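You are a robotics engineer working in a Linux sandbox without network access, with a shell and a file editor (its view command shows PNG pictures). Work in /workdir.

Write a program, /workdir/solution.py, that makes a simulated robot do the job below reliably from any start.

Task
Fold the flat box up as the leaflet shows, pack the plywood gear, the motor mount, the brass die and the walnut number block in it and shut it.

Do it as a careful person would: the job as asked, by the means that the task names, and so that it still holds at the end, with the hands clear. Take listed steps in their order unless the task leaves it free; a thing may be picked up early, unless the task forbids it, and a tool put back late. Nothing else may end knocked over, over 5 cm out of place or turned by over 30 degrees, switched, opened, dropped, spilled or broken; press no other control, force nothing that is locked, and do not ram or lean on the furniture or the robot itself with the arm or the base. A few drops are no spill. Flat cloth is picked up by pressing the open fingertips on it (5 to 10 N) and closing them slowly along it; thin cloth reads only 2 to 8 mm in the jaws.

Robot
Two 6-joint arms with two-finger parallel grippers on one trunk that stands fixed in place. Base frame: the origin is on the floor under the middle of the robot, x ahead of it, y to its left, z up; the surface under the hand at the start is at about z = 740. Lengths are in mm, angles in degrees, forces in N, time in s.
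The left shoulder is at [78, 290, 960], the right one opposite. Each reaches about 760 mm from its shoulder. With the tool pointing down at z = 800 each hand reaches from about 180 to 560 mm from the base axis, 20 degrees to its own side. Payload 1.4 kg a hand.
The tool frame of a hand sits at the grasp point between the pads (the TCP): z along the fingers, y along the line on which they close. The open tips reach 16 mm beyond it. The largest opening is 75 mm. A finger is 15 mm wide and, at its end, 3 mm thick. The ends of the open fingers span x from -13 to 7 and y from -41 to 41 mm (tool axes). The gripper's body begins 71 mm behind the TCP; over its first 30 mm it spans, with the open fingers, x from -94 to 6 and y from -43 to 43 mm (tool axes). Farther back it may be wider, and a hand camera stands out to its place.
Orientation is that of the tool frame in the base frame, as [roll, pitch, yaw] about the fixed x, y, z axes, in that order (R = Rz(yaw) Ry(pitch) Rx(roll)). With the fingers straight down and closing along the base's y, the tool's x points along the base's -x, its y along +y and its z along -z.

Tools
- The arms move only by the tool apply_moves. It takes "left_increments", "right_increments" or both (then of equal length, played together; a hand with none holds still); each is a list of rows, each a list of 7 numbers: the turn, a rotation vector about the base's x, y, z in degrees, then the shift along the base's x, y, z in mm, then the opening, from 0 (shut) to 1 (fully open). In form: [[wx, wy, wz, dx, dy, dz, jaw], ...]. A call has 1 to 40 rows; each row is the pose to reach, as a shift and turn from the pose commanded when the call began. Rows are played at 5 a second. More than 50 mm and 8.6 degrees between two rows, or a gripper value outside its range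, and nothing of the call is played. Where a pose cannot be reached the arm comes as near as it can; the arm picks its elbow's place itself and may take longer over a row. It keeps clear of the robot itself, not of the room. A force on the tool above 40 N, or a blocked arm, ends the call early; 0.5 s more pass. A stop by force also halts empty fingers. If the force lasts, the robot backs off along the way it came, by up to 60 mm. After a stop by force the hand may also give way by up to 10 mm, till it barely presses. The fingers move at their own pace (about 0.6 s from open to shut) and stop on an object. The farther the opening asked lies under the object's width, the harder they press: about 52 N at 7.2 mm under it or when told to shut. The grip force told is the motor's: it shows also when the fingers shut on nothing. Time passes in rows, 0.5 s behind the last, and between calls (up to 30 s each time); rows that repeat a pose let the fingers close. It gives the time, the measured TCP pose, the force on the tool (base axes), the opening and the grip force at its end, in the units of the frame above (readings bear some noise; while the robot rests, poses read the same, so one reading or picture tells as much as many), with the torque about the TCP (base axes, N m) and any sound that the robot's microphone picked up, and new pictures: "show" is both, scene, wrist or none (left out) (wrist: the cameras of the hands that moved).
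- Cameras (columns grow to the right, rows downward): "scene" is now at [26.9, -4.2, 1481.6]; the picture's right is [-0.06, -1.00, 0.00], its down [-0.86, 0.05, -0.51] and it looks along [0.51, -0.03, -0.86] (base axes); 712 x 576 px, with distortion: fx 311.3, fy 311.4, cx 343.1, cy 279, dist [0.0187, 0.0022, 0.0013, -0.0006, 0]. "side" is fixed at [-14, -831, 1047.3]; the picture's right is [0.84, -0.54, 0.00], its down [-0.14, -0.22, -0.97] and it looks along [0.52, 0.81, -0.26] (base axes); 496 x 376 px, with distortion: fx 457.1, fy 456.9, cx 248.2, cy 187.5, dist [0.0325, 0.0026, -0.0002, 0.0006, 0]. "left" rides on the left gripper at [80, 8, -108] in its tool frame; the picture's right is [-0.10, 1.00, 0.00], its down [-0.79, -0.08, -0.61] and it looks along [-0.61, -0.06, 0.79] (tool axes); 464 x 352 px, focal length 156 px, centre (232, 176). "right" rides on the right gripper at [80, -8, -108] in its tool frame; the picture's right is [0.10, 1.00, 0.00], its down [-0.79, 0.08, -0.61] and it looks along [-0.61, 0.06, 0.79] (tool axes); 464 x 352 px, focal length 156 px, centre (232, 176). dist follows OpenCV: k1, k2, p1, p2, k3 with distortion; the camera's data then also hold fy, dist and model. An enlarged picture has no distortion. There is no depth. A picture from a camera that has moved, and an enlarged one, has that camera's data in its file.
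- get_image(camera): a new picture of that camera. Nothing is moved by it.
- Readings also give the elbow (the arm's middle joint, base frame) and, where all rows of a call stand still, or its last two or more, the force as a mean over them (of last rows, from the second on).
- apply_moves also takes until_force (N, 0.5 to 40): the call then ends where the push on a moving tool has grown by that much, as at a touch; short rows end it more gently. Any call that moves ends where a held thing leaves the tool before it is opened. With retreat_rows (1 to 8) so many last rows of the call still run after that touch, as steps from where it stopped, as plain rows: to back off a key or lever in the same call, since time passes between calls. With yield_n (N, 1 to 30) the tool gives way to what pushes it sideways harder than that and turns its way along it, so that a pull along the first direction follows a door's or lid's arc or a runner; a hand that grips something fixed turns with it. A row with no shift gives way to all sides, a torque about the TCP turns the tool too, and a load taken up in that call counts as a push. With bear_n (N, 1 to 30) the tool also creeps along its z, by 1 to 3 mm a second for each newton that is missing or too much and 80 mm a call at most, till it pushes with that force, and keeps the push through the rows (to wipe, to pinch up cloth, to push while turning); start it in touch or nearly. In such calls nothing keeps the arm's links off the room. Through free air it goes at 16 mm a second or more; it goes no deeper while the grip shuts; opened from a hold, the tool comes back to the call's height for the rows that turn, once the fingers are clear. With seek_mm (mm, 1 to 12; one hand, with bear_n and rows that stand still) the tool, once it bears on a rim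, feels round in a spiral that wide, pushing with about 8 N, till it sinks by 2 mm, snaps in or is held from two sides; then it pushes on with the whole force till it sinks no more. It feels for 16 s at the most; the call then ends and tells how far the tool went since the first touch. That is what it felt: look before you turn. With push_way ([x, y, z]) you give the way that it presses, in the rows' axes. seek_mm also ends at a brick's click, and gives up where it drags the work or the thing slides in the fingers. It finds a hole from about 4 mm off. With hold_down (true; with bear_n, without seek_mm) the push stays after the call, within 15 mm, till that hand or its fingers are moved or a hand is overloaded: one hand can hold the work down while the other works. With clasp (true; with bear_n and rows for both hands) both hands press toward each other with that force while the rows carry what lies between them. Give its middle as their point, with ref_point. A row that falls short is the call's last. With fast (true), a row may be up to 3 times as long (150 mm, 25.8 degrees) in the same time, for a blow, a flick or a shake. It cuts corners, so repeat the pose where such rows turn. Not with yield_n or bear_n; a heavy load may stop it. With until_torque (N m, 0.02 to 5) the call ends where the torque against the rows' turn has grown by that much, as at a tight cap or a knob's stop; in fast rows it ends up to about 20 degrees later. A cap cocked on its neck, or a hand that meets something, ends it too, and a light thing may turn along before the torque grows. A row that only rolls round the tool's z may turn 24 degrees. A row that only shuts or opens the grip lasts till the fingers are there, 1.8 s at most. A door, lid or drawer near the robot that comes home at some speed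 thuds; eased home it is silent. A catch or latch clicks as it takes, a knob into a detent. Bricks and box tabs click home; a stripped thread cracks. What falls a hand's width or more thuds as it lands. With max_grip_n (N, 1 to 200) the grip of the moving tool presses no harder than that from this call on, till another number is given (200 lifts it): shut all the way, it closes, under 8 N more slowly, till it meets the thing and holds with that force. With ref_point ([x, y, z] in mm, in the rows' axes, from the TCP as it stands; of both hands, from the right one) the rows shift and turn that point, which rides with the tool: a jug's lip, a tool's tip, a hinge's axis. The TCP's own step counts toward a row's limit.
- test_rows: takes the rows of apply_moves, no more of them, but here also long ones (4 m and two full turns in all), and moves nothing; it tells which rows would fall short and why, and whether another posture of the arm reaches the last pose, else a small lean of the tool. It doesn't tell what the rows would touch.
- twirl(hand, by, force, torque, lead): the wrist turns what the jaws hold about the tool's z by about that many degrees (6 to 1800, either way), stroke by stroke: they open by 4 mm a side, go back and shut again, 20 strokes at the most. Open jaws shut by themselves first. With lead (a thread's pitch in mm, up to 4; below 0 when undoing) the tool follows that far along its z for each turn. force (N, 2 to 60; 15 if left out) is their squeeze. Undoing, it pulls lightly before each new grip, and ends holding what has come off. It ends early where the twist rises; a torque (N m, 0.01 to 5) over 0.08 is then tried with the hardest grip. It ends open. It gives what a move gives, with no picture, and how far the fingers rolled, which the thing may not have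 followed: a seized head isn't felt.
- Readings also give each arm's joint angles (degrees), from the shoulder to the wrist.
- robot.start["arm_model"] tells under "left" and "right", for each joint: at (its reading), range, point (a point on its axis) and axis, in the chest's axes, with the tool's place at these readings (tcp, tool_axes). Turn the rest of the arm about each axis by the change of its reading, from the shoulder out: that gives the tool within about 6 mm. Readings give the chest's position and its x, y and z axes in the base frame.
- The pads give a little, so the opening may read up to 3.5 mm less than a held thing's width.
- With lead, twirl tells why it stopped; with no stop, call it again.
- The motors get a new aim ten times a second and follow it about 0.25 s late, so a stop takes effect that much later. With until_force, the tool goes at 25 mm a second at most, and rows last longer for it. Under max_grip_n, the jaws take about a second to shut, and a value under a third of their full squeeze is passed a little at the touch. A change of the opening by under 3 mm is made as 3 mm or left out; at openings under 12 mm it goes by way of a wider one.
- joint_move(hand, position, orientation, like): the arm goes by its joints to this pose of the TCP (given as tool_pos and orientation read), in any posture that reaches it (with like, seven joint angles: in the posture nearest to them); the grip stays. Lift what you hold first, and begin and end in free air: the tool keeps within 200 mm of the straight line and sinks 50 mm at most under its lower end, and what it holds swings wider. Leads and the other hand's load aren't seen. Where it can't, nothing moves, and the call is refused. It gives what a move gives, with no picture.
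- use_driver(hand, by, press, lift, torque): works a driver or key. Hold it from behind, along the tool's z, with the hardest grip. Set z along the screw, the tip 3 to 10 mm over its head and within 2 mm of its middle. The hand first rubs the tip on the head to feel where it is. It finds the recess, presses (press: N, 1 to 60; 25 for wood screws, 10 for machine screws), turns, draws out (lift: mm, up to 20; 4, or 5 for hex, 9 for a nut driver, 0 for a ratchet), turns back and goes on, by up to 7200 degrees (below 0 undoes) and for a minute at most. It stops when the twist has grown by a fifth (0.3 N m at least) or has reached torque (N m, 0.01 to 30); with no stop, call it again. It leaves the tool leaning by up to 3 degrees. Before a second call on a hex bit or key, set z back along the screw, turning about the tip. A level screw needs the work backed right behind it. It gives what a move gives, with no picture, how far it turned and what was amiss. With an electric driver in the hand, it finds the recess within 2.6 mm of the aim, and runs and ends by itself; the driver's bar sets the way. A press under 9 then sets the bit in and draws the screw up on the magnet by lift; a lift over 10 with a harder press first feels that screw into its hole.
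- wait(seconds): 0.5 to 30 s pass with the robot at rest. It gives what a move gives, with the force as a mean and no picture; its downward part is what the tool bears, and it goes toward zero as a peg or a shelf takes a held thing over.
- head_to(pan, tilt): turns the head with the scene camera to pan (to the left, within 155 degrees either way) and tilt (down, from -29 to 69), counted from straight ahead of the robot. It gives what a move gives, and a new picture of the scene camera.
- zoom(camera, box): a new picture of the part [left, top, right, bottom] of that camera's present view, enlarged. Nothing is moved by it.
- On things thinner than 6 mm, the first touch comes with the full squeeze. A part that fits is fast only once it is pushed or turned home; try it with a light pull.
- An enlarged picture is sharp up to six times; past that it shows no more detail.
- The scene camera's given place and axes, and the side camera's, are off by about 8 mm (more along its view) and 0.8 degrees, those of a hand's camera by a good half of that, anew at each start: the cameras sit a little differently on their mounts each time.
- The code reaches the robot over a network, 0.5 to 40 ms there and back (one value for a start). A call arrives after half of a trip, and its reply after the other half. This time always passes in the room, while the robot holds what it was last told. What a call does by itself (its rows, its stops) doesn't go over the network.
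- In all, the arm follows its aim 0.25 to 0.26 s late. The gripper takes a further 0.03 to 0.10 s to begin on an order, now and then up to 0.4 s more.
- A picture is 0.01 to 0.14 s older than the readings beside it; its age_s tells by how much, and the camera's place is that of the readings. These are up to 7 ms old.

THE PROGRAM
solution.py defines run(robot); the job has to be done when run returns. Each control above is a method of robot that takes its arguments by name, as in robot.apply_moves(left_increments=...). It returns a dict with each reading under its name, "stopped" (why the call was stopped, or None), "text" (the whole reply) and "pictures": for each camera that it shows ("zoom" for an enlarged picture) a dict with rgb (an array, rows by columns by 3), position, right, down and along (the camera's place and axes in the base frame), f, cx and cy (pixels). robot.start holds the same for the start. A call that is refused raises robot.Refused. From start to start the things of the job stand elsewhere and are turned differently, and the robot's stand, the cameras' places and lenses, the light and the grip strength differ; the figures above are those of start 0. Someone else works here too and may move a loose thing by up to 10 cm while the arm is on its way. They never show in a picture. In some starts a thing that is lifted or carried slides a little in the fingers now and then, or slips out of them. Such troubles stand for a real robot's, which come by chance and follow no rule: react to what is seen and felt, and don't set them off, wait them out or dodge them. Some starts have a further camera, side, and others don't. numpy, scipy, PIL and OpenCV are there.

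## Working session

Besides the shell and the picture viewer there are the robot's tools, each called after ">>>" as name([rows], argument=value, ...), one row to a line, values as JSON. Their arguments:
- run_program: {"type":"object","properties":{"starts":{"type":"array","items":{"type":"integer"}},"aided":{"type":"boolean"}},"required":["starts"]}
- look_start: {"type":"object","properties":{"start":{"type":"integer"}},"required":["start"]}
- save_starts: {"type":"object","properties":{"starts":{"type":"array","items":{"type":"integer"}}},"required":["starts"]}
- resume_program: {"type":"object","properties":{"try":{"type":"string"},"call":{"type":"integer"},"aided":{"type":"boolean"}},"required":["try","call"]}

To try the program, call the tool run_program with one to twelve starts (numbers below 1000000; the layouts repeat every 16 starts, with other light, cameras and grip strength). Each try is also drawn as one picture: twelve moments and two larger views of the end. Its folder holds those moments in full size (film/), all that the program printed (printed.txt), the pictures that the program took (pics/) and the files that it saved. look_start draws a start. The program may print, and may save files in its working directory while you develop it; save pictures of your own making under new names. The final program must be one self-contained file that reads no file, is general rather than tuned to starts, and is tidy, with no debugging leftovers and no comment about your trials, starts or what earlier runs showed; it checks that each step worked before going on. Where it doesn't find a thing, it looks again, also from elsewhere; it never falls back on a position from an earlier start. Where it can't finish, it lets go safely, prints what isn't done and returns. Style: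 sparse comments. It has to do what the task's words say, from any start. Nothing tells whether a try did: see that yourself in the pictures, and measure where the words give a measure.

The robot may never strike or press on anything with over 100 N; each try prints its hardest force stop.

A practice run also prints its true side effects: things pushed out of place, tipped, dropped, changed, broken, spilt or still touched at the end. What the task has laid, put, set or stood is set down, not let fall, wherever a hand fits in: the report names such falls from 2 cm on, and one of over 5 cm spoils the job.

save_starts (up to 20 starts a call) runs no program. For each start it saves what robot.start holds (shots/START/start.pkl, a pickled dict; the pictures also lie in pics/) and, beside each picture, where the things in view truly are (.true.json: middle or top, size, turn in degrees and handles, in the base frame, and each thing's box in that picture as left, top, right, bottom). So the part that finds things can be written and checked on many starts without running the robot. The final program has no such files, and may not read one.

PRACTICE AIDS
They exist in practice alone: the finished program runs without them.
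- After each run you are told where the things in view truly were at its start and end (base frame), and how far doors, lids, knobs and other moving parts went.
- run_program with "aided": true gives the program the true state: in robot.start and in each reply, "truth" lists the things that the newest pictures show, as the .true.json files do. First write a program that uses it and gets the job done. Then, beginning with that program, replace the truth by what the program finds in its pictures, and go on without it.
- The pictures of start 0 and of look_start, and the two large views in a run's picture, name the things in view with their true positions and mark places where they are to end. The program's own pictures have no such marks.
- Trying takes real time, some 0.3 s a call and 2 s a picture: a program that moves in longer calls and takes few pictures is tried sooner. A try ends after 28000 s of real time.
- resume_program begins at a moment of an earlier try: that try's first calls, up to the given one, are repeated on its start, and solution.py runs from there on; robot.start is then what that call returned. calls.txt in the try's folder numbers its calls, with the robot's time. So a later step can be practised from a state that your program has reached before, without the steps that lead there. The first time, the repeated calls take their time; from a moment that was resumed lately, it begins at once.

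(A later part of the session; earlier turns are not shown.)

```bash
cd /workdir/dev; cat strokes.py fold.py
```

```text
FLAP_LENGTH = {'side+': 50.5, 'side-': 50.5, 'wing+': 42.6, 'wing-': 42.6, 'flap': 42.3, 'top': 56.5}
FLAP_SPAN = {'side+': (-55, 55), 'side-': (-55, 55), 'wing+': (-250, -198), 'wing-': (198, 250), 'flap': (-50, 50),
             'top': (-44, 44), 'front': (-16, 16), 'back': (-36, 36)}


def crease_frame(angles, name):
    """In the box's frame: x along the crease, y outward over the flat panel, z up from its parent."""
    return panel_poses(np.eye(4), angles)[PANELS[name][0]] @ CREASE_FRAMES[name]


def sprung(angle):
    """Where a crease comes to rest after being bent that far."""
    return max(0.55 * (angle - 9), 0)


def rim(name, angle):
    return (rx(angle) @ vec(0, FLAP_LENGTH[name], -CARD / 2))[1:] - (0, CARD / 2)


def fork_stroke(angles, name, rows, changes, touched):
    """The jaws work across a crease. Rows: the inner fingertip's place and height, the hand's inward roll,
    the opening and the downward push."""
    inner, z, roll, opening, press = np.array(rows, float).T[:5]
    along, flip, pitch = np.array([(along, flip, pitch) for along in np.linspace(*FLAP_SPAN[name], 5) for flip in (0, 180)
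                                   for pitch in (-24, -12, 0, 12, 24)], float).T[..., None]
    R = turns(0, roll) @ turns(1, pitch) @ turns(2, flip) @ DOWN
    zero = np.zeros(R.shape[:2])
    pin = np.stack([along + zero, inner + zero, CARD / 2 + z + 2.5 * np.maximum(np.sin(np.radians(roll)), 0) + zero], -1)
    middle = np.stack([zero, opening / 2 + zero, 5.5 * np.abs(np.sin(np.radians(pitch))) + zero], -1)
    T = crease_frame(angles, name) @ tip_poses(R, pin + (turns(0, roll) @ middle[..., None])[..., 0])
    cost = np.abs(pitch[:, 0]) / 3 + np.abs(along[:, 0] - np.mean(FLAP_SPAN[name])) / 40
    return Stroke(T, opening, shapes_of(angles, changes), press, touched, cost)


def flap_stroke(angles, name, rows):
    """A fork stroke whose rows end with the flap's angle."""
    return fork_stroke(angles, name, rows, [{name: row[-1]} for row in rows], (name, PANELS[name][0], 'inner'))


def landing(pin, wide, roll, press, angle, high):
    return ([(pin, z, roll, wide, 0, angle) for z in (max(high + 20, 42), 7, 3, 0)]
            + [(pin, 0, roll, wide, press * k, angle) for k in (0.5, 1)])


def prise_stroke(angles, name, most=46):
    """One finger pins the card at the crease, the other grips the flap's edge, and the hand rolls it up."""
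    start = angles[name]
    edge = rim(name, start)
    if name == 'top':
        angles = {**angles, 'front_ear+': 110, 'front_ear-': 110}  # they give way to the finger's back
    rows = landing(-8, edge[0] + 12, -3.2, 18, start, edge[1])
    wide = edge[0] + 3
    for roll in np.r_[-3.4, -3.4, -1.5, -1.5, np.linspace(2, most, int(most / 6.5) + 1), [most] * 4]:
        rows.append((-4, 0, roll, wide, 18, start + 1.06 * (roll + 3.4)))
    rest = sprung(rows[-1][-1])
    loose = min(FLAP_LENGTH[name] + 22, 75)
    rows += [(-4, 0, most, loose - 6, 14, rest), (-4, 0, most - 6, loose, 6, rest), (-7, 8, most - 12, loose, 0, rest),
             (-8, 26, most / 2, loose, 0, rest), (-8, rim(name, rest)[1] + 26, most / 3, loose, 0, rest)]
    return flap_stroke(angles, name, rows)


def bend_stroke(angles, name, most=34):
    """The jaws close on a raised flap and bend it inward as far as it goes."""
    start = angles[name]
    edge = rim(name, start)
    rows = landing(-20, edge[0] + 27, -3, 16, start, edge[1])
    for angle in np.linspace(start, 90 + most, 11):
        roll = np.interp(angle, (start + 15, 90 + most), (-3, most))
        rows.append((-18, 0, roll, (rx(-roll) @ vec(0, *(rim(name, angle) + (18, 0))))[1] - 2, 16, angle))
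    rows += [(-11, 0, most, 9, 8, angle), (-3.5, 0, most, 0, 5, angle), (-3.5, 0, most, 0, 5, angle)]
    rows += [(-3.5, 0, most * 0.75, 22, 8, 105), (-5, 0, most * 0.4, 30, 6, 85), (-12, 8, 6, 34, 0, 85), (-15, 68, 6, 34, 0, 85)]
    return flap_stroke(angles, name, rows)


def overbend_stroke(angles, name, most):
    """Where the hand can't roll far: one finger pins the card well inside, and the other's tip presses a steep flap over."""
    start = angles[name]
    edge = rim(name, start)
    pin = max(edge[0] - 68, -48)
    rows = landing(pin, 75, -2, 20, start, edge[1])
    for angle in np.linspace(start, 150, 11):
        roll = np.interp(angle, (start, 110), (-2, most))
        to_edge = (rx(-roll) @ vec(0, *(rim(name, angle) - (pin, 0))))[1]
        to_face = (CARD - pin * np.sin(np.radians(angle))) / np.sin(np.radians(angle - roll))
        rows.append((pin, 0, roll, max(to_edge, to_face) - np.interp(angle, (110, 150), (2, 5)), 20, angle))
    rows += [rows[-1], (pin, 0, most * 0.75, 55, 10, 100), (pin, 0, most * 0.3, 72, 6, 85), (pin, 8, 4, 72, 0, 85), (pin, 68, 4, 72, 0, 85)]
    return flap_stroke(angles, name, rows)


def carry_stroke(angles, name, roll):
    """The jaws take a standing wall; the four middle rows ride with the box."""
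    start, held = angles[name], 90 + roll
    y, z = 24 * np.cos(np.radians(held)), 24 * np.sin(np.radians(held))
    top = rim(name, start)[0]
    wide = abs(top - y) + 36
    apart = (min(y, top) - 18, wide)
    rows = [(apart[0], 74, roll, wide, 0, start), (apart[0], z - wide / 2 * np.sin(np.radians(roll)), roll, wide, 0, start)]
    rows += [(y, z, roll, 0, 0, held)] * 5
    return flap_stroke(angles, name, rows + rows[1::-1])


def slide_stroke(angles, press=12):
    """The open fingertips press on the base and draw the box along; the four middle rows ride with it."""
    rng, count = np.random.default_rng(2), 600
    pitch, spots = rng.uniform(-35, 35, count), rng.uniform(-50, 50, (count, 2))
    R = turns(2, rng.uniform(0, 360, count)) @ turns(1, pitch) @ DOWN
    T = tip_poses(R, np.c_[spots, CARD / 2 + 5.5 * np.abs(np.sin(np.radians(pitch)))])
    T = np.stack([hover(T, 80), lifted(T, 6 * UP)] + [T] * 5 + [lifted(T, 6 * UP), hover(T, 80)], 1)
    return Stroke(T, 70, shapes_of(angles, [{}]), [0, 0] + [press] * 5 + [0, 0], ('base',), np.abs(pitch) / 8 + np.hypot(*spots.T) / 40)


def on_inner_wall(front, fold, distance):
    """A point of the rolled wall, this far from its top crease, which takes the first 90 degrees of the fold."""
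    return sum(length * rx(angle)[1:, 1] for length, angle in ((51, front), (7, front + min(fold, 90)), (distance - 7, front + fold)))


def roll_rows(f, g):
    """A fingertip gets under the raised edge, lifts the front wall, folds the rest over the ears, and the jaws pinch the two walls.
    Rows: that fingertip's place and height, the hand's roll, the opening, the front wall's angle and the fold."""
    def behind(front, fold, distance, roll, opening, off=0):
        tip = on_inner_wall(front, fold, distance) - (np.interp(front + fold, (110, 170), (4, 1.4)) + off) * rx(front + fold)[1:, 2]
        return tip[0], tip[1] - CARD / 2, roll, opening, front, fold

    over = [(90, 68, 37, -14, 48), (90, 86, 38, -10, 50), (90, 102, 39, -6, 50), (90, 118, 39, -2, 46), (90, 134, 39, 1, 39),
            (90, 150, 40, 3, 30), (90, 165, 41, 3, 20), (90, 180, 42, 2, 9)]
    if g > 55:
        rows = [behind(f, g, 37, -14, 60, off) for off in (40, 18, 6)]
        return rows + [behind(f + (90 - f) * k, g, 37, -12, 60 - 8 * k) for k in (0.3, 0.6, 0.85)] + [
            behind(*row) for row in over if row[1] > min(g, 140)]
    y, z = on_inner_wall(f, g, 56)
    rows = [(y + 30, 75, -50, 0, f, g), (y + 12, 22, -50, 0, f, g), (y + 5, 3, -50, 0, f, g),
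            (max(y - z + 7, on_inner_wall(f, g, 33)[0]), 3, -50, 0, f, g)]
    rising = [(f + (90 - f) * k, g + more, 35, roll, opening) for k, more, roll, opening in (
        (0.14, 8, -50, 0), (0.3, 13, -45, 0), (0.48, 14, -38, 8), (0.66, 14, -30, 20), (0.84, 14, -24, 32), (1, 18, -18, 42))]
    return rows + [behind(*row) for row in rising + over]


def roll_strokes(angles):
    """One hand rolls the wall while the other pins the base; that one then presses on the wall's top."""
    rows = roll_rows(angles['front'], angles['top'] + angles['inner'])
    changes = [{'front': f, 'top': min(g, 90), 'inner': max(g - 90, 0)} for *_, f, g in rows]
    work = fork_stroke(angles, 'front', [(*row[:4], 0) for row in rows], changes, ROLL + FRONT_EARS)
    R = leanings(35, 2500, 3)[0]
    R = R[np.abs(R[:, 1, 1]) > 0.75]
    spots = np.c_[np.full(len(R), 75.5), np.resize((-64, -56, -46, 46, 56, 64), len(R)), 56 - lowest_tip(R)]
    T = tip_poses(R, spots)
    press = Stroke(np.stack([lifted(T, 25 * UP), T], 1), 0, shapes_of(angles, changes[-1:]), [0, 25], ROLL + FRONT_EARS, 25 * (1 + R[:, 2, 2]))
    return work, hold_stroke(work, (-50, -40), (-25, 40), press=20), press


def lowest_tip(R):
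    return (SHUT_FINGERS[:8] @ np.swapaxes(R, -1, -2))[..., 2].min(1)


def against(panel, name, spot, R, sign):
    """Poses of the shut fingers as they touch a panel with their tips over a spot, pushing along its normal
    times sign; and where on the panel they touch."""
    local = np.swapaxes(panel[..., :3, :3], -1, -2) @ R
    points = SHUT_FINGERS @ np.swapaxes(local, -1, -2)
    low, high = PANEL_BOUNDS[name]
    flat = points[..., :2] + spot[..., None, :]
    depth = np.where(((flat > low[:2] - 1) & (flat < high[:2] + 1)).all(-1), sign * points[..., 2], -9)
    share = np.exp(depth - depth.max(-1, keepdims=True))
    tip = np.concatenate([np.broadcast_to(spot, depth.shape[:-1] + (2,)), -sign * (depth.max(-1, keepdims=True) + CARD / 2)], -1)
    return panel @ tip_poses(local, tip), (flat * share[..., None]).sum(-2) / share.sum(-1)[..., None]


def sweep_stroke(angles, name, spots, changes, back, badness, follow=(0,), tilt=50, away=None):
    """The shut fingers push a panel from behind through these changes of the angles, and leave it as it springs back."""
    shapes = shapes_of(angles, [changes[0]] * 2 + changes + [back] * 3)
    panel, rng = shapes[name], np.random.default_rng(1)
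    R = leanings(tilt, 1000)[0]
    spot, share = np.array(spots, float)[rng.integers(len(spots), size=len(R))], rng.choice(follow, len(R))
    turned = np.cumsum([vec(0, 0, 0)] + [rotvec(b[:3, :3] @ a[:3, :3].T) for a, b in zip(panel, panel[1:])], 0)
    turned -= turned[2:-3].mean(0)
    along = Rotation.from_rotvec(np.radians(share[:, None, None] * turned).reshape(-1, 3)).as_matrix()
    T, touch = against(panel, name, spot[:, None], along.reshape(len(R), -1, 3, 3) @ R[:, None], 1)
    for i, off in ((0, 8), (1, 8), (-2, 6), (-1, 6)):
        T[:, i] = lifted(T[:, i], -off * panel[i, :3, 2])
    T[:, [0, -1]] = lifted(T[:, [0, -1]], away) if away else hover(T[:, [0, -1]], 90)
    cost = badness(touch[:, 2:-3]) + 6 * (1 + R[:, 2, 2])
    return Stroke(T[cost < 20], 0, shapes, 0, (name,), cost[cost < 20])


def hold_stroke(work, low, high, name='base', press=18):
    """The shut fingers pin a panel that lies on the table, clear of the box all through the work."""
    panel = work.shapes[name][0]
    R = leanings(45, 900, 2)[0]
    T = against(panel, name, np.random.default_rng(3).uniform(low, high, (len(R), 2)), R, -1)[0]
    picks = np.linspace(0, len(work.opening) - 1, 4).astype(int)
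    T = np.stack([hover(T, 90), lifted(T, 6 * UP)] + [T] * len(picks), 1)
    shapes = {key: states[np.r_[0, 0, picks]] for key, states in work.shapes.items()}
    return Stroke(T, 0, shapes, [0, 0, 0] + [press] * (len(picks) - 1), (name,), 10 * (1 + R[:, 2, 2]))


def ear_strokes(angles, name, most=155):
    """An ear is pushed low and far from its crease, or its side wall gives way first."""
    e, s = (1 if 'front' in name else -1), (1 if name[-1] == '+' else -1)
    spots = [(e * u, s * v) for u in (120, 126) for v in (98, 106, 114)]
    steps = np.linspace(angles[name], most, int((most - angles[name]) / 14) + 2)
    wall = PANELS[name][0]
    upright = np.interp(steps, (0, 70), (angles[wall], min(angles[wall] + 7, 91)))

    def badness(touch):
        lever, height = np.abs(touch[..., 0]) - 78.5, np.abs(touch[..., 1]) - 86.5
        lean = ((0.45 * steps + 5) * np.cos(np.radians(steps)) * height / lever).max(1)
        return np.maximum(lean - 8, 0) ** 2 / 8 + np.maximum(38 - lever.min(1), 0) / 2

    work = sweep_stroke(angles, name, spots, [{name: a, wall: b} for a, b in zip(steps, upright)], {name: sprung(most) + 3}, badness, (0, 0.25, 0.5), 40)
    return work, hold_stroke(work, (-65, -65), (65, 65))


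def lift_strokes(angles, last_roll):
    """The jaws take the lid's flap and draw the back wall up by it, far enough for a finger to get underneath."""
    start, most, rows, changes = angles['back'] + angles['lid'], last_roll + 28, [], []
    rest = sprung(most) + 6
    for slope, opening, away in [(start, 34, 60), (start, 34, 0), (start, 0, 0), (start, 0, 0)] + [
            (a, 0, 0) for a in (*np.linspace(start, most, 5)[1:], most, rest)] + [(rest, 34, 0), (rest, 34, 45)]:
        roll = np.interp(slope, (start, most), (start + angles['flap'] - 90, last_roll))
        changes.append({'back': 0.9 * slope, 'lid': 0.1 * slope, 'flap': 90 + roll - slope})
        tip = 51.2 * rx(0.9 * slope)[1:, 1] + 153 * rx(slope)[1:, 1] + rx(roll)[1:, 1:] @ (-opening / 2, 14 + away)
        rows.append((*tip, roll, opening, 0))
    work = fork_stroke(angles, 'back', rows, changes, ('lid', 'flap'))
    return work, hold_stroke(work, (-55, -45), (-10, 45))


def back_strokes(angles):
    changes = [{'back': back, 'lid': lid} for back, lid in np.linspace((angles['back'], angles['lid']), (91, max(angles['lid'], 14)), 7)]
    work = sweep_stroke(angles, 'lid', [(-266, v) for v in (-25, 0, 25)], changes, {'back': 48, 'lid': angles['lid']},
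                        lambda touch: np.zeros(len(touch)), (0, 0.25, 0.5), 55, (-40, 0, 0))
    return work, hold_stroke(work, (-30, -45), (25, 45))


def lid_strokes(angles):
    """One hand sweeps the lid over. The other holds the box by its front wall and then tucks the flap in."""
    back, lid, flap = angles['back'], angles['lid'], angles['flap']
    rows = [(back + (91 - back) * k, lid + max(10 - lid, 0) * k, flap, np.interp(k, (0.6, 1), (135, 110)))
            for k in (0, 0, 0, 0.25, 0.5, 0.75, 1)]
    rows += [(91, max(a, lid), flap, 90) for a in (24, 38, 52)] + [(91, 64, flap, 90)] * 3
    rows += [(91, a, tuck, 90) for a, tuck in ((64, 110), (69, 110), (74, 110), (79, 104), (79, 95), (84, 90), (90, 90), (90, 90))]
    shapes = shapes_of(angles, [dict(zip(('back', 'lid', 'flap'), row)) for row in rows])
    R, rng = leanings(55, 1200)[0], np.random.default_rng(1)
    across = rng.uniform(-30, 30, (len(R), 1))
    spots = lambda u: np.stack(np.broadcast_arrays(u, across), -1)
    T, touch = against(shapes['lid'], 'lid', spots(-132.7 - np.array(rows)[:, 3]), R[:, None], 1)
    T[:, :2] = lifted(T[:, :2], -12 * shapes['lid'][0, :3, 2])
    T[:, 0], T[:, -1] = lifted(T[:, 0], (-35, 0, 10)), lifted(T[:, -1], 50 * UP)
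    cost = np.abs(touch[:, 7:, 0] + 222.7).max(1) / 2 + 6 * (1 + R[:, 2, 2]) + np.abs(across[:, 0]) / 15
    sweep = Stroke(T[cost < 12], 0, shapes, 0, ('lid', 'flap'), cost[cost < 12])
    T = tip_poses(R, np.c_[np.full(len(R), 78.5), across, 53 - lowest_tip(R)])[:, None].repeat(len(rows), 1)
    depth = np.array([28, 28, 28, 27, 16])
    T[:, 12:17], touch = against(shapes['flap'][12:17], 'flap', spots(-285.7 - depth), R[:, None], 1)
    T[:, 12] = lifted(T[:, 12], (12, 0, 0))
    for i, base, shift in ((0, 2, (10, 0, 45)), (1, 2, (0, 0, 6)), (11, 2, (22, 0, 14)), (17, 2, (12, 0, 16)), (np.s_[18:], [2], (45, 0, 45))):
        T[:, i] = lifted(T[:, base], shift)
    cost = np.abs(touch[..., 0] + 285.7 + depth).max(1) / 2 + 6 * (1 + R[:, 2, 2]) + np.abs(across[:, 0]) / 15
    press = np.where(np.abs(np.arange(len(rows)) - 6.5) < 4, 10, 0)
    return sweep, Stroke(T[cost < 12], 0, shapes, press, ('front', 'top', 'inner', 'flap'), cost[cost < 12])


def is_latched(angles):
    return angles['front'] > 82 and angles['top'] + angles['inner'] > 165


def is_shut(angles):
    return angles['back'] > 85 and angles['back'] + angles['lid'] > 176


def next_steps(angles, tries):
    """What may be done next, in the leaflet's order. A fold that has been tried often may stand a little less upright."""
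    def short(kind, names, least, free=1):
        return [(kind, name) for name in names if angles[name] < least - 2.5 * max(tries[kind, name] - free, 0)]

    def raising(names, least):
        return short('prise', names, 30, 3) + [step for step in short('bend', names, least) if not short('prise', step[1:], 30, 3)]

    if not is_latched(angles):
        lip = angles['front'] * 1.9 + angles['top'] + angles['inner'] * 0.9
        folded = max(angles[name] for name in FRONT_EARS) > 30
        return (raising(SIDES, 70) or [('prise', 'top')] * bool(lip < (14 if folded else 17.5) - max(tries['prise', 'top'] - 2, 0))
                or short('straighten', SIDES, 74) or short('sweep', BACK_EARS + FRONT_EARS, 78)
                or short('straighten', SIDES, 81) or [('roll', 'front')])
    if angles['back'] < 27:
        flat = angles['back'] + angles['lid'] < 11
        return (flat and (raising(['flap'], 60) or raising(WINGS, 80)) or short('sweep', BACK_EARS, 79)
                or [('lift' if flat else 'sweep', 'back')])
    return []


def outcome(step, angles):
    """The angles to expect after a step, and how far off they may be."""
    kind, name = step
    if step == ('prise', 'top'):
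        return {'front': (angles['front'], 2.5), 'top': (angles['top'] + 6, 7), 'inner': (angles['inner'] + 2, 7)}
    if kind == 'prise':
        return {name: (angles[name] + 12, 10)}
    if name in SIDES + WINGS + ('flap',):
        return {name: (83, 8)}
    if 'ear' in name:
        return {name: (87, 10), PANELS[name][0]: (angles[PANELS[name][0]], 5)}
    return {('roll', 'front'): {'front': (89, 15), 'top': (78, 28), 'inner': (101, 28)},
            ('lift', 'back'): {'back': (18, 7), 'lid': (1, 4.5), 'flap': (angles['flap'], 8)},
            ('sweep', 'back'): {'back': (38, 10), 'lid': (angles['lid'], 5)},
            ('shut', 'lid'): {'back': (90, 16), 'lid': (91, 22)}}[step]


def strokes_for(step, angles):
    """The strokes that do a step, for one hand or both; the later ones are second best."""
    kind, name = step
    if kind == 'prise':
        return ([prise_stroke(angles, name, most)] for most in (46, 40, 34))
    if kind == 'bend':
        lesser = overbend_stroke if angles[name] > 54 else bend_stroke
        return ([make(angles, name, most)] for make, most in ((bend_stroke, 52), (bend_stroke, 49), (lesser, 32), (lesser, 24)))
    if kind == 'straighten':
        return [[carry_stroke(angles, name, 1)]]
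    if kind == 'lift':
        return (lift_strokes(angles, roll) for roll in (35, 27, 20))
    if 'ear' in name:
        return [ear_strokes(angles, name)]
    return [{'roll': roll_strokes, 'sweep': back_strokes, 'shut': lid_strokes}[kind](angles)]


def coming_steps(angles, tries):
    """The steps that are left, each with its strokes, if all goes well."""
    steps, angles = [], dict(angles)
    while not is_shut(angles):
        step = (next_steps(angles, tries) or [('shut', 'lid')])[0]
        steps.append((step, list(strokes_for(step, angles))))
        angles.update({name: angle for name, (angle, _) in outcome(step, angles).items()})
        if step[0] == 'prise':
            angles[step[1]] = 20 if step[1] == 'top' else 35
    return steps


class Folder(Watcher):
    def __init__(self, robot):
        super().__init__(robot)
        self.tries = Counter()

    def with_presses(self, ways, press, box):
        """Those ways of rolling whose pinch can slide along the wall far enough to let the other hand press on it."""
        presses, kept = self.room.ways(press, box, sorted({OTHER[way.side] for way in ways}), 120), []
        for way in ways:
            others, best = [p for p in presses if p.side != way.side], 0
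            for v in (-49, 49) if others else ():
                aside = lifted(way.T[-1], (-0.5, v - apply(way.T[-1], TIP)[1], 3))
                q = many_ik(way.side, box @ aside)
                balls = arm_balls(way.side, q, 13)
                if joint_room(q) > 4 and min(self.room.slack(balls), box_slack(seen_from(box, balls), press.shapes, ROLL + FRONT_EARS)) > 0:
                    gaps = arms_gap(np.array([p.balls[-1] for p in others]), balls)
                    merits = (gaps > 14) * (30 + np.minimum(gaps, 26) / 2 + np.array([p.score for p in others]) / 2)
                    if merits.max() > best:
                        best, way.aside, way.press = merits.max(), aside, others[merits.argmax()]
            if best:
                way.score += best - 45
                kept.append(way)
        return sorted(kept, key=lambda way: -way.score)

    def plan(self, choices, box):
        """The best ways for any of these strokes with the box at this pose, and their score; or None."""
        best = None
        for rank, strokes in enumerate(choices):
            ways = self.room.ways(strokes[0], box)
            if len(strokes) > 2:
                ways = self.with_presses(ways, strokes[2], box)
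            found = ways and (self.room.pair(ways, strokes[1], box) if strokes[1:] else (ways[0].score, ways[0]))
            if found and (not best or found[0] - 4 * rank > best[0]):
                best = found[0] - 4 * rank, *found[1:]
            if best and best[0] > 8 - 4 * rank:
                break
        return best

    def arrive(self, way, alone=True):
        """Brings a hand to a way's first pose and gives the way's poses as the box is seen from there."""
        if alone:
            self.make_room(way)
        planned = self.belief.panels()
        self.go(way, alone=alone)
        self.look(way.side)
        shift = rim_points(self.belief.panels(), PANELS)[0] - rim_points(planned, PANELS)[0]
        if np.linalg.norm(shift, axis=-1).max() > 16:
            raise Mishap('the box is not as it was')
        return self.belief.box() @ way.T

    def pin(self, way, holder):
        self.follow(holder.side, self.arrive(holder)[:4], 0, holder.pushes[:4])
        return self.arrive(way, False)

    def unpin(self, holder):
        T = self.arms[holder.side].aimed()
        self.follow(holder.side, [T, hover(T, FLOOR_Z + 90)], 0)

    def prise(self, way):
        side, T, opening, pushes = way.side, self.arrive(way), way.opening, way.pushes
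        self.follow(side, T[:6], opening[:6], pushes[:6], max_grip_n=200)
        self.play({side: T[6:-5]}, {side: (opening[6] - 14) / 75}, {side: pushes[6:-5]}, max_grip_n=16)
        self.follow(side, T[-5:], opening[-5:], pushes[-5:], max_grip_n=200)

    def bend(self, way):
        T = self.arrive(way)
        self.follow(way.side, T[:-4], way.opening[:-4], way.pushes[:-4], max_grip_n=200)
        self.robot.wait(seconds=8)
        self.follow(way.side, T[-4:], way.opening[-4:], way.pushes[-4:])

    def straighten(self, way):
        """A wall that has been pushed outward stays leaning; a pinch sets it upright again."""
        self.follow(way.side, self.arrive(way), way.opening, max_grip_n=200)

    def sweep(self, way, holder, seconds=5, mm=14):
        T = self.pin(way, holder)
        self.follow(way.side, T[:-3], way.opening[:-3], mm=mm, max_grip_n=200)
        self.robot.wait(seconds=seconds)
        self.follow(way.side, T[-3:], way.opening[-3:], mm=mm)
        self.unpin(holder)

    def lift(self, way, holder):
        self.sweep(way, holder, 2, 20)

    def roll(self, way, holder):
        side, arm, T = way.side, self.arms[way.side], self.pin(way, holder)
        self.follow(side, T[:3], way.opening[:3], max_grip_n=200)
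        self.clicks = 0
        for i in range(3, len(T)):
            if self.force(side, T[i], way.opening[i], 18, 6, 3, i < len(T) - 5) > 25:
                raise Mishap('the front wall does not roll over')
        arm.load[:] = 0
        aside = self.belief.box() @ way.aside
        self.follow(side, [T[-1], T[-1], aside, aside], 13)
        self.follow(side, [aside] * 3, 9.5)
        self.unpin(holder)
        self.disturb({name: (angle, 3) for name, angle in rolled(90, 178).items()})
        if self.clicks < 2:
            self.press_home(way.press)
        self.follow(side, [aside, aside, hover(aside, FLOOR_Z + 90)], 25)

    def press_home(self, way):
        arm = self.arms[way.side]
        self.go(way, alone=False)
        self.look(way.side)
        T = self.belief.box() @ way.T
        self.follow(way.side, T[[1, 1]], 0)
        arm.most_lean = 10
        for push in (10, 17, 21, 24, 27, 30):
            if self.clicks < 2:
                self.follow(way.side, T[[1, 1, 1]], 0, -push * UP)
        arm.most_lean = Arm.most_lean
        self.follow(way.side, [T[1], lifted(T[1], 45 * UP)], 0)

    def shut(self, way, holder):
        side, T = way.side, self.pin(way, holder)
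        H = self.belief.box() @ holder.T
        self.follow(side, T[:10], 0)
        self.force(side, T[10], 0, 8, 2.5)
        self.follow(holder.side, H[10:14], 0, mm=8)
        self.force(holder.side, H[13], 0, 8, 2.5)
        for i in (14, 15, 16):
            self.play({side: [blend(T[i - 1], T[i], 0.5), T[i]], holder.side: [blend(H[i - 1], H[i], 0.5), H[i]]})
            self.arms[side].insist(T[i], 10)
        self.arms[holder.side].load[:] = 0
        self.follow(holder.side, H[17:19], 0)
        self.force(side, T[18], 0, 14, 3)
        self.follow(side, [T[19]] * 3, 0, -8 * UP)
        self.robot.wait(seconds=8)
        self.arms[side].load[:] = 0
        self.follow(side, T[19:], 0)

    def carry(self, way, goal):
        side, T = way.side, self.arrive(way)
        self.follow(side, T[[0, 1, 2, 2, 2]], way.opening[[0, 1, 2, 2, 2]], way.pushes[[0, 1, 1, 2, 2]], max_grip_n=200)
        path = np.array([T[2]] + [B @ way.T[2] for B in line(self.belief.box(), goal, 12, 3) + [goal]])
        ahead = np.diff(path[:, :3, 3], axis=0)
        friction = -0.3 * way.pushes[2, 2] * ahead / np.maximum(np.linalg.norm(ahead, axis=1), 2)[:, None]
        self.play({side: path[1:]}, pushes={side: way.pushes[2] + friction})
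        reached = self.arms[side].tool() @ inv(way.T[2])
        self.belief.put_box((*reached[:2, 3], np.degrees(np.arctan2(reached[1, 0], reached[0, 0]))), 6, 3)
        self.follow(side, self.belief.box() @ way.T[[7, 7, 8]], way.opening[7])

    def attempt(self, action, changes, way, *more):
        """Does something to the box and looks what has come of it."""
        try:
            action(way, *more)
        except Mishap:
            self.withdraw()
            changes = {name: ((angle + self.belief[name]) / 2, spread + abs(angle - self.belief[name]) / 3)
                       for name, (angle, spread) in changes.items()}
        self.disturb(changes)
        self.measure(way.side)

    def take(self, steps):
        """Does one of these steps, if the hands can get at it where the box lies; awkwardly only once moving the box has been tried."""
        self.check_things()
        for step in sorted(steps, key=lambda step: step[0] != 'bend'):
            if self.tries[step] >= 8:
                raise Trouble('the %s does not come right' % step[1].replace('_', ' ').strip('+-'))
            self.room.doubt = max(self.tries[step] - 2 * (step[0] == 'prise'), 0)
            found = self.plan(strokes_for(step, self.belief.angles()), self.belief.box())
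            self.room.doubt = 0
            if found and (found[0] / (len(found) - 1) > -2 or self.tries['relocate', steps[0]]):
                self.tries[step] += 1
                self.attempt(getattr(self, step[0]), outcome(step, self.belief.angles()), *found[1:])
                return True
        return False
```

```bash
cd /workdir/dev; cat pack.py main.py belief.py
```

```text
# Room for the parts in the box's frame, clear of the ears, the wings and the flap.
CELLS = [(u, v, CARD / 2) for u in (-38, 22) for v in (-36, 36)]
OPEN_BOX = {**dict.fromkeys(CREASES, 88), 'back': 38, 'lid': 0}
PACKING_LOW, PACKING_HIGH = vec(-75, -77, -99), vec(60, 77, 99)


def grasp_poses(places, yaws, pitch):
    """Tool poses [place, yaw] for gripping a part whose underside lies at these places."""
    tip = np.asarray(places, float)[:, None] + (10 + 3 * abs(np.sin(np.radians(pitch)))) * UP
    return tip_poses(turns(2, yaws) @ ry(pitch) @ DOWN, tip) @ pose(p=(0, 0, 7))


def drag_stroke(angles, source, shifts):
    """The shut fingers press on a point and draw it along the table."""
    R = leanings(72, 1500, 4)[0]
    shift = shifts[np.arange(len(R)) % len(shifts)]
    T = tip_poses(R, source - lowest_tip(R)[:, None] * UP - 0.25 * shift)
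    end = lifted(T, shift)
    T = np.stack([lifted(T, 50 * UP), lifted(T, 5 * UP), T, T, end, end, lifted(end, 50 * UP)], 1)
    return Stroke(T, 0, shapes_of(angles, [{}]), [0, 0, 0, 6, 6, 0, 0], (), 5 * (1 + R[:, 2, 2]))


def part_rim(name):
    half = PARTS[name] / 2
    if name in ROUND:
        return turns(2, np.arange(0, 360, 30))[:, :, 0] * half[0]
    return half * np.array([(x, y, 0) for x in (-1, 0, 1) for y in (-1, 0, 1)])


def arm_reach(points):
    return np.min([np.linalg.norm((points - arm_root(side))[..., :2], axis=-1) for side in SIGN], 0)


class Packer(Folder):
    placed = False

    def is_packed(self, name):
        return name in self.room.blocks and block_gap(
            apply(inv(self.belief.box()) @ self.part_pose(name), part_rim(name)), PACKING_LOW, PACKING_HIGH).max() < 0

    def picks(self, name, box, angles):
        """Ways of gripping a part, for each tilt of the hand and each of the part's widths."""
        shapes = shapes_of(angles, [{}])
        for pitch in (0, 12, -12, 24, -24, 35, -35, 45, -45):
            for width, yaws in ([(PARTS[name][0], np.arange(0, 360, 15))] if name in ROUND else zip(PARTS[name][1::-1], ((0, 180), (90, 270)))):
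                T = inv(box) @ self.part_pose(name) @ grasp_poses([(0, 0, 0)], yaws, pitch)[0]
                stroke = Stroke(np.stack([hover(T, 75), T], 1), min(width + 22, 75), shapes, 0, ('base',), abs(pitch) / 7 + width / 15)
                yield pitch, width, self.room.ways(stroke, box, touched=(name,))

    def transfer_ways(self, name, places, cost, goal=None):
        """The best ways of taking a part and of putting it at any of these places, square to the box.
        With a goal, the hand must get at it again when the box stands open there."""
        box, best = self.belief.box(), (-np.inf, None)
        now = panel_poses(np.eye(4), self.belief.angles())
        later = now if goal is None else panel_poses(inv(box) @ goal, OPEN_BOX)
        shapes = {key: np.stack([now[key]] * 3 + [later[key]]) for key in PANELS}
        yaws = np.arange(0, 360, 22.5 if name in ROUND else 90)
        for pitch, width, picks in self.picks(name, box, self.belief.angles()):
            if not picks or picks[0].score + 14 < best[0]:
                continue
            rims = part_rim(name) @ np.swapaxes(box[:3, :3] @ turns(2, yaws + 90 * (width > PARTS[name][1])), 1, 2)
            gap = self.room.gap(places[:, None, None] + rims + 5 * UP, (name,)).min(-1)
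            T = lifted(grasp_poses(apply(inv(box), places), yaws, pitch)[gap > 3], 0.5 * UP)
            costs = (cost[:, None] + np.maximum(12 - gap, 0) / 2)[gap > 3]
            stroke = Stroke(np.stack([hover(T, 90), hover(T, 30), T, T], 1), width + 10, shapes, 0, ('base',), costs + abs(pitch) / 7)
            for put in self.room.ways(stroke, box, sorted({pick.side for pick in picks}), touched=(name,)):
                pick = next(pick for pick in picks if pick.side == put.side)
                if pick.score + put.score > best[0]:
                    best = pick.score + put.score, (pick, put)
        return best[1]

    def close_in(self, name, way):
        """Brings the hand over a part and gives how the part is seen to lie from there, compared with what was thought."""
        self.make_room(way)
        self.go(way)
        thought = self.part_pose(name)
        if not (self.spot(name, self.picture(way.side), thought[:3, 3], 30, 0.6)
                or self.spot(name, self.close_up(thought[:3, 3] + vec(120, 120, 0) * [[1], [-1]]), thought[:3, 3], 110)):
            del self.room.blocks[name]
            raise Mishap('the %s is not where it was' % name)
        seen = min((self.part_pose(name) @ pose(rz(a)) for a in (0, 180)), key=lambda T: strides(T, thought, 1, 1))
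        seen = pose(thought[:3, :3], seen[:3, 3]) if name in ROUND else seen
        if strides(seen, thought, 10, 10) > 1:
            raise Mishap('the %s has been moved' % name)
        return seen @ inv(thought)

    def transfer(self, name, pick, put, packing):
        side, arm, box = pick.side, self.arms[pick.side], self.belief.box()
        width, grasp = put.opening[0] - 10, inv(self.part_pose(name)) @ box @ pick.T[1]
        T = self.close_in(name, pick) @ box @ pick.T
        self.follow(side, T[[0, 1, 1]], pick.opening[0], max_grip_n=200)
        self.play({side: [T[1]] * 5}, {side: 0})
        del self.room.blocks[name]
        self.carried = side, T[1]
        holding = lambda: width - 8 < arm.width < width + 4
        if not holding():
            raise Mishap('the %s is not in the jaws' % name)
        self.follow(side, T[0])
        self.make_room(put)
        self.go(put, opening=0)
        if packing:
            self.look(side)
        T = (self.belief.box() if packing else box) @ put.T
        self.follow(side, T[[1, 2, 2]], mm=12)
        if not holding():
            raise Mishap('the %s has slipped' % name)
        self.carried = None
        self.set_part(name, lifted(T[2] @ inv(grasp), -0.5 * UP))
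        self.play({side: [T[2]] * 4}, {side: put.opening[0] / 75})
        self.follow(side, T[[1, 0]])
        self.spot(name, self.picture(side), self.part_pose(name)[:3, 3], 25)

    def drag_way(self, name):
        """A way of drawing a part that is too far off toward the robot."""
        box, T = self.belief.box(), self.part_pose(name)
        shifts = turns(2, np.arange(0, 360, 12))[:, :, 0] * (PARTS[name][1] / 2 + 3)
        rims = apply(T, part_rim(name)) + 9 * UP + 1.3 * shifts[:, None]
        free = np.minimum(self.room.gap(rims, (name,)), card_gap(rims, self.belief.panels())).min(1) > 5
        gain = (arm_reach(T[:3, 3]) - arm_reach(T[:3, 3] + shifts)) * free * (self.room.inset(rims).min(1) > 5)
        if gain.max() > 5:
            stroke = drag_stroke(self.belief.angles(), apply(inv(box) @ T, PARTS[name] * UP), shifts[gain > 0.85 * gain.max()] @ box[:3, :3])
            return next(iter(self.room.ways(stroke, box, touched=(name,))), None)

    def drag(self, name, way):
        T = self.belief.box() @ way.T
        T = self.close_in(name, way) @ T
        self.follow(way.side, T, 0, way.pushes, mm=8)
        place = self.part_pose(name)[:3, 3]
        del self.room.blocks[name]
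        self.spot(name, self.picture(way.side), place, 40, 0.6)

    def handle(self, action, name, way, *more):
        self.tries['handle', name] += 1
        if self.tries['handle', name] > 16:
            raise Trouble('the %s can not be brought to its place' % name)
        try:
            action(name, way, *more)
        except Mishap:
            self.withdraw()
            self.disturb()
            self.measure(way.side)
        self.seek()

    def seek(self):
        """Looks for the parts that are missing, with the arms in other places each time."""
        for turn in range(8):
            self.check_things()
            for name in PARTS:
                for near in (self.belief.box()[:3, 3], self.last_seen.get(name, vec(600, 0, TABLE_Z))):
                    if name not in self.room.blocks and turn:
                        self.spot(name, self.close_up(near + vec(170, 170, 0) * [[1], [-1]]), near, 220)
            missing = [name for name in PARTS if name not in self.room.blocks]
            if not missing:
                return
            side = self.glance(apply(inv(self.belief.box()), self.last_seen.get(missing[0], vec(550, 100, TABLE_Z))) * (turn % 4 > 1)) if turn % 2 else None
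            if side:
                self.spot(missing[0], self.picture(side), self.arms[side].tool()[:3, 3], 250)
            else:
                for side in SIGN:
                    self.park(side, parks=np.roll(PARKS[::-1], -turn, 0))
        raise Trouble('the %s is not to be seen' % missing[0])

    def bring_near(self, name, goal, plans=()):
        """Puts a part at a handy place on the table where there is room left, or else draws it nearer."""
        spots = plan_grid((450, 0), (280, 700), 14, TABLE_Z).reshape(-1, 3)
        distance = np.linalg.norm(spots - self.part_pose(name)[:3, 3], axis=1)
        keep = (self.room.inset(spots) > 42) & (arm_reach(spots) < 640) & (spots[:, 0] > 230) & (distance > 40)
        spots, distance = spots[keep], distance[keep]
        room = np.minimum(self.room_left(spots + 3 * UP, goal, plans) - 50, self.room.gap(spots + 5 * UP, (name,)) - 46)
        cost = distance / 100 + np.maximum(25 - room, 0) / 6 + np.maximum(arm_reach(spots) - 530, 0) / 10
        order = [i for i in np.argsort(cost) if room[i] > 0]
        order = order[:6] + order[6:200:10]
        if ways := order and self.transfer_ways(name, spots[order], cost[order], goal):
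            self.handle(self.transfer, name, *ways, False)
        elif ways := arm_reach(self.part_pose(name)[:3, 3]) > 540 and self.drag_way(name):
            self.handle(self.drag, name, ways)
        return bool(ways)

    def pack_one(self, name):
        shifts = np.array([(du, dv, 0) for du in (-5, 0, 5) for dv in (-6, 0, 6)])
        places = apply(self.belief.box(), (np.array(CELLS)[:, None] + shifts).reshape(-1, 3))
        if ways := self.transfer_ways(name, places, np.tile(np.linalg.norm(shifts, axis=1) / 3, len(CELLS))):
            self.handle(self.transfer, name, *ways, True)
        return bool(ways)

    def nearest_first(self, names):
        return sorted(names, key=lambda name: arm_reach(self.part_pose(name)[:3, 3]))

    def pack(self):
        self.seek()
        while left := self.nearest_first(name for name in PARTS if not self.is_packed(name)):
            if not any(map(self.pack_one, left)) and not any(self.bring_near(name, self.belief.box()) for name in left):
                raise Trouble('the %s can not be reached' % left[0])

    def carry_way(self, goal):
        box, angles = self.belief.box(), self.belief.angles()
        path = np.array([blend(box, goal, t) for t in (0, 0, 0, 0.25, 0.5, 0.75, 1, 1, 1)])
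        rims = rim_points(panel_poses(path[2:7], angles), PANELS)[0][:, ::2]
        gaps = self.room.gap(rims).min(1)
        if gaps[1:].min() < min(gaps[0] - 2, 10):
            return None
        strokes = [carry_stroke(angles, name, roll) for name in SIDES if angles[name] > 55 for roll in (-10, 5)] or [slide_stroke(angles)]
        return max((way for stroke in strokes for way in self.room.ways(stroke, path)), key=lambda way: way.score, default=None)

    def places_for_box(self):
        """Poses in front of the robot at which the box's base is on the table and the blank clear of everything, the likely ones first."""
        x, y, heading = (a.ravel() for a in np.meshgrid(np.arange(320, 500, 20), np.arange(-240, 120, 20), np.arange(50, 111, 6)))
        boxes = poses_of(turns(2, heading), np.c_[x, y, 0 * x + FLOOR_Z])
        corners = outline('base') @ np.swapaxes(boxes[:, :3, :3], 1, 2) + boxes[:, None, :3, 3]
        gap = self.room.gap(rim_points(panel_poses(boxes, self.belief.angles()), PANELS)[0][:, ::4]).min(1)
        inset = self.room.inset(corners).min(1)
        cost = np.hypot(np.hypot((x - 400) / 35, (y + 70) / 70), (heading - 82) / 12) + np.maximum(70 - gap, 0) / 30 + np.maximum(25 - inset, 0) / 20
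        return [boxes[i] for i in np.argsort(cost) if gap[i] > 15 and inset[i] > -5]

    def best_places(self, urgency):
        """Poses for the box, with the ways of carrying it there and of as many coming steps as can be done there."""
        coming, found, hard = coming_steps(self.belief.angles(), self.tries), [], []
        here = self.belief.box()
        for count, box in enumerate([here] + self.places_for_box()[:240]):
            most = max([len(plans) for _, _, plans, _ in found], default=1)
            if any(i < most and not self.plan(coming[i][1], box) for i in hard):
                continue
            carry = box is here or self.carry_way(box)
            plans = list(takewhile(bool, (self.plan(choices, box) for _, choices in coming))) if carry else []
            if carry and len(plans) < len(coming):
                hard = [len(plans)] + [i for i in hard if i != len(plans)]
            if plans:
                scores = [min(plan[0] / (len(plan) - 1), 8) for plan in plans]
                found.append((10 * len(plans) + min(scores) + np.mean(scores) + urgency * scores[0] + 2 * (box is here), box, plans, carry))
            if sum(len(plans) == len(coming) for _, _, plans, _ in found) >= 5:
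                break
        return sorted(found, key=lambda item: -item[0])

    def room_left(self, points, goal, ways):
        """How far points just above the table are from the box on its way to a goal, and from the hands on theirs."""
        box, angles = self.belief.box(), self.belief.angles()
        gaps = [card_gap(points, panel_poses(blend(box, goal, t), angles)) for t in np.linspace(0, 1, 6)]
        for way in ways:
            step, ball = np.nonzero(way.balls[..., 2] - RADII < TABLE_Z + 30)
            gaps.append((np.linalg.norm(points[:, None, :2] - way.balls[step, ball, :2], axis=-1) - RADII[ball]).min(1, initial=999))
        return np.min(gaps, 0)

    def clear_for(self, goal, ways):
        """Sets aside the parts that would be in the way of the box or the hands, and fetches those that would be out of reach."""
        in_way = lambda name: self.room_left(apply(self.part_pose(name), part_rim(name)) + 3 * UP, goal, ways).min() < 12
        far = lambda name: arm_reach(self.part_pose(name)[:3, 3]) > 600 and not any(
            picks and picks[0].score > -8 for *_, picks in self.picks(name, goal, OPEN_BOX))
        while any(self.bring_near(name, goal, ways) for name in self.nearest_first(self.wanted) if in_way(name) or far(name)):
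            pass
        return not any(map(in_way, self.wanted))

    def relocate(self, step):
        """Sets aside the parts that are in the way and slides the box to where the hands can get at this step and those after it."""
        self.tries['relocate', step] += 1
        if self.tries['relocate', step] > 5:
            raise Trouble('there is no place where the hands can get at the box')
        if self.wanted:
            self.seek()
        parts = {name: self.room.blocks.pop(name) for name in PARTS if name in self.room.blocks}
        places = self.best_places(self.tries['relocate', step] ** 2 / 2)
        self.room.blocks.update(parts)
        for _, goal, plans, carry in places[:6]:
            ways = [way for plan in plans for way in plan[1:]] + [carry] * (carry is not True)
            if self.clear_for(goal, ways) and (way := carry is True or self.carry_way(goal)):
                if way is not True:
                    self.attempt(self.carry, {side: (self.belief[side], 5) for side in SIDES if self.belief[side] > 55}, way, goal)
                self.placed = strides(self.belief.box(), goal, 25, 7) < 1
                return

    def fold_up(self):
        while steps := next_steps(self.belief.angles(), self.tries):
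            ready = self.placed or steps[0][1] in SIDES or self.tries['relocate', steps[0]] > 1
            if not (ready and self.take(steps)):
                self.relocate(steps[0])

    def close(self):
        self.wanted, step = (), ('shut', 'lid')
        for name in PARTS:
            self.room.blocks.pop(name)
        while not is_shut(self.belief.angles()):
            if not self.take([step]):
                self.relocate(step)


def run(robot):
    worker = Packer(robot)
    stages = [(worker.survey, 'the box is not folded'), (worker.fold_up, 'the box is not folded'),
              (worker.pack, 'the parts are not all packed'), (worker.close, 'the box is not shut')]
    for stage, undone in stages:
        try:
            stage()
        except (Trouble, robot.Refused) as trouble:
            print('Not done: %s, because %s.' % (undone, trouble))
            break
    worker.leave()


OTHER = {'left': 'right', 'right': 'left'}
CAMERA_IN_TOOL = {'left': pose(rz(95.6) @ rx(-37.8), (80, 8, -108)),
                  'right': pose(rz(84.4) @ rx(-37.8), (80, -8, -108))}
# Joint zeros, camera mount, sag per N m, arm mount, play in the gears.
ARM_SPREAD = np.r_[[2.0] * 6, [3.0] * 3, [0.4] * 3, 0.1, 0.15, 0.6, 1.0, [3.0] * 3, [0.5] * 3, [0.12] * 6]
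ARM_MEAN = np.r_[np.zeros(12), 0.08, 0.08, 0.7, 1.0, np.zeros(6), [0.08] * 6]


def joint_loads(side, q):
    """Gravity's torque on each joint, roughly, less that of an ordinary posture."""
    shoulder, elbow, pitch, wrist, T = chain(side, q)
    Z = rz(SIGN[side] * q[0])
    across, bend = Z[:, 1], SIGN[side] * (Z @ ry(q[1] + q[2] + q[3]))[:, 0]
    masses = vec(1.2, 1.0, 0.45, 0.4, 0.65) * 0.00981
    centres = np.array([(shoulder + elbow) / 2, (elbow + pitch) / 2, (pitch + wrist) / 2, wrist,
                        wrist + 56 * T[:3, 2]])

    def torque(point, axis, first):
        arm = masses[first:] @ (centres[first:] - point)
        return arm[0] * axis[1] - arm[1] * axis[0]

    return vec(0, torque(shoulder, across, 0) - 8, torque(elbow, across, 1) - 5, torque(pitch, across, 2),
               torque(wrist, bend, 4), 0)


def true_tool(side, errors, q, lag=np.zeros(6)):
    sag = np.r_[0, errors[12:16], 0] * joint_loads(side, q)
    q = q + errors[:6] + sag + errors[22:28] * np.tanh(3 * lag)
    root = pose(p=arm_root(side))
    return root @ nudge(errors[16:22]) @ inv(root) @ fk(side, q)


class Belief:
    """One Gaussian over the errors of arms and cameras, the box's place and its creases."""
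    parts = {'left': slice(0, 28), 'right': slice(28, 56), 'scene': slice(56, 62), 'box': slice(62, 65),
             'creases': slice(65, 65 + len(CREASES))}

    def __init__(self):
        self.guess = {}
        self.x = np.r_[ARM_MEAN, ARM_MEAN, np.zeros(9 + len(CREASES))]
        self.P = np.diag(np.r_[ARM_SPREAD, ARM_SPREAD, 5, 5, 9, 0.7, 0.7, 0.7, 30, 30, 5,
                               np.full(len(CREASES), 0.02)] ** 2)

    def __getitem__(self, name):
        if name in CREASES:
            return self.x[65 + CREASES.index(name)]
        return self.x[self.parts[name]]

    def box(self):
        return box_pose(*self['box'])

    def angles(self):
        return dict(zip(CREASES, self['creases']))

    def panels(self):
        return panel_poses(self.box(), self.angles())

    def spread(self, name):
        i = 65 + CREASES.index(name)
        return np.sqrt(self.P[i, i])

    def expect(self, name, angle, spread):
        i = 65 + CREASES.index(name)
        self.x[i] = self.guess[name] = angle
        self.P[i, :] = self.P[:, i] = 0
        self.P[i, i] = spread ** 2

    def vague(self):
        return [name for name in CREASES if self.spread(name) > 4]

    def sure(self):
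        """The panels whose place is known."""
        return [name for name in PANELS if not hangs_from(name, self.vague())]

    def put_box(self, place, shift, turn):
        self.x[62:65] = place
        self.P[62:65, :] = self.P[:, 62:65] = 0
        self.loosen(shift, turn)

    def loosen(self, shift, turn):
        self.P[62:65, 62:65] += np.diag(vec(shift, shift, turn) ** 2)

    def camera(self, view, errors):
        if view.name == 'scene':
            return view.told @ nudge(errors)
        return true_tool(view.name, errors, view.q, view.lag) @ CAMERA_IN_TOOL[view.name] @ nudge(errors[6:12])

    def observe(self, view, names, reaches=(10, 6, 4, 3)):
        """Updates the belief with the box's outline in a picture. Gives the count of points that fit."""
        own = np.arange(len(self.x))[self.parts[view.name]]
        loose = [i for i in range(62, len(self.x)) if self.P[i, i] > 0.05 ** 2]
        n = len(self.x)
        jitter = vec(0.5, 0.5, 0.4, 0.1, 0.1, 0.1) * (0.3 if view.name == 'scene' else 1)
        prior = np.zeros((n + 6, n + 6))
        prior[:n, :n], prior[n:, n:] = np.linalg.inv(self.P), np.diag(jitter ** -2)
        x0 = np.r_[self.x, np.zeros(6)]
        x = x0.copy()
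        poses_at = lambda x: panel_poses(box_pose(*x[62:65]), dict(zip(CREASES, x[65:n])))
        for reach in reaches:
            mount = self.camera(view, x[own])
            view.T, poses = mount @ nudge(x[n:]), poses_at(x)
            found = match_rims(view, poses, reach, names)
            e = rim_errors(view, view.T, poses, found)
            J = np.zeros((len(e), n + 6))
            for k, d in enumerate(np.eye(6) * 0.01):
                J[:, n + k] = (rim_errors(view, view.T @ nudge(d), poses, found) - e) / 0.01
            for i, d in zip(own, np.eye(len(own)) * 0.01):
                D = inv(mount) @ self.camera(view, x[own] + d)
                J[:, i] = J[:, n:] @ np.r_[D[:3, 3], np.degrees([D[2, 1], D[0, 2], D[1, 0]])] / 0.01
            for i in loose:
                J[:, i] = (rim_errors(view, view.T, poses_at(x + np.eye(n + 6)[i] * 0.01), found) - e) / 0.01
            step = np.zeros(n + 6)
            for scale in np.geomspace(reach, max(reach / 3.5, 0.8), 6):
                w = 0.4 / max(reach / 3.5, 0.8) ** 2 / (1 + ((e + J @ step) / scale) ** 2) ** 2
                H = J.T @ (J * w[:, None]) + prior
                step = -np.linalg.solve(H, J.T @ (w * e) + prior @ (x - x0))
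            x += step
        view.T, view.found = self.camera(view, x[own]) @ nudge(x[n:]), found
        view.surprise = (x - x0) @ prior @ (x - x0)
        self.x, self.P = x[:n], np.linalg.inv(H)[:n, :n]
        return int((np.abs(e + J @ step) < 1).sum())
```

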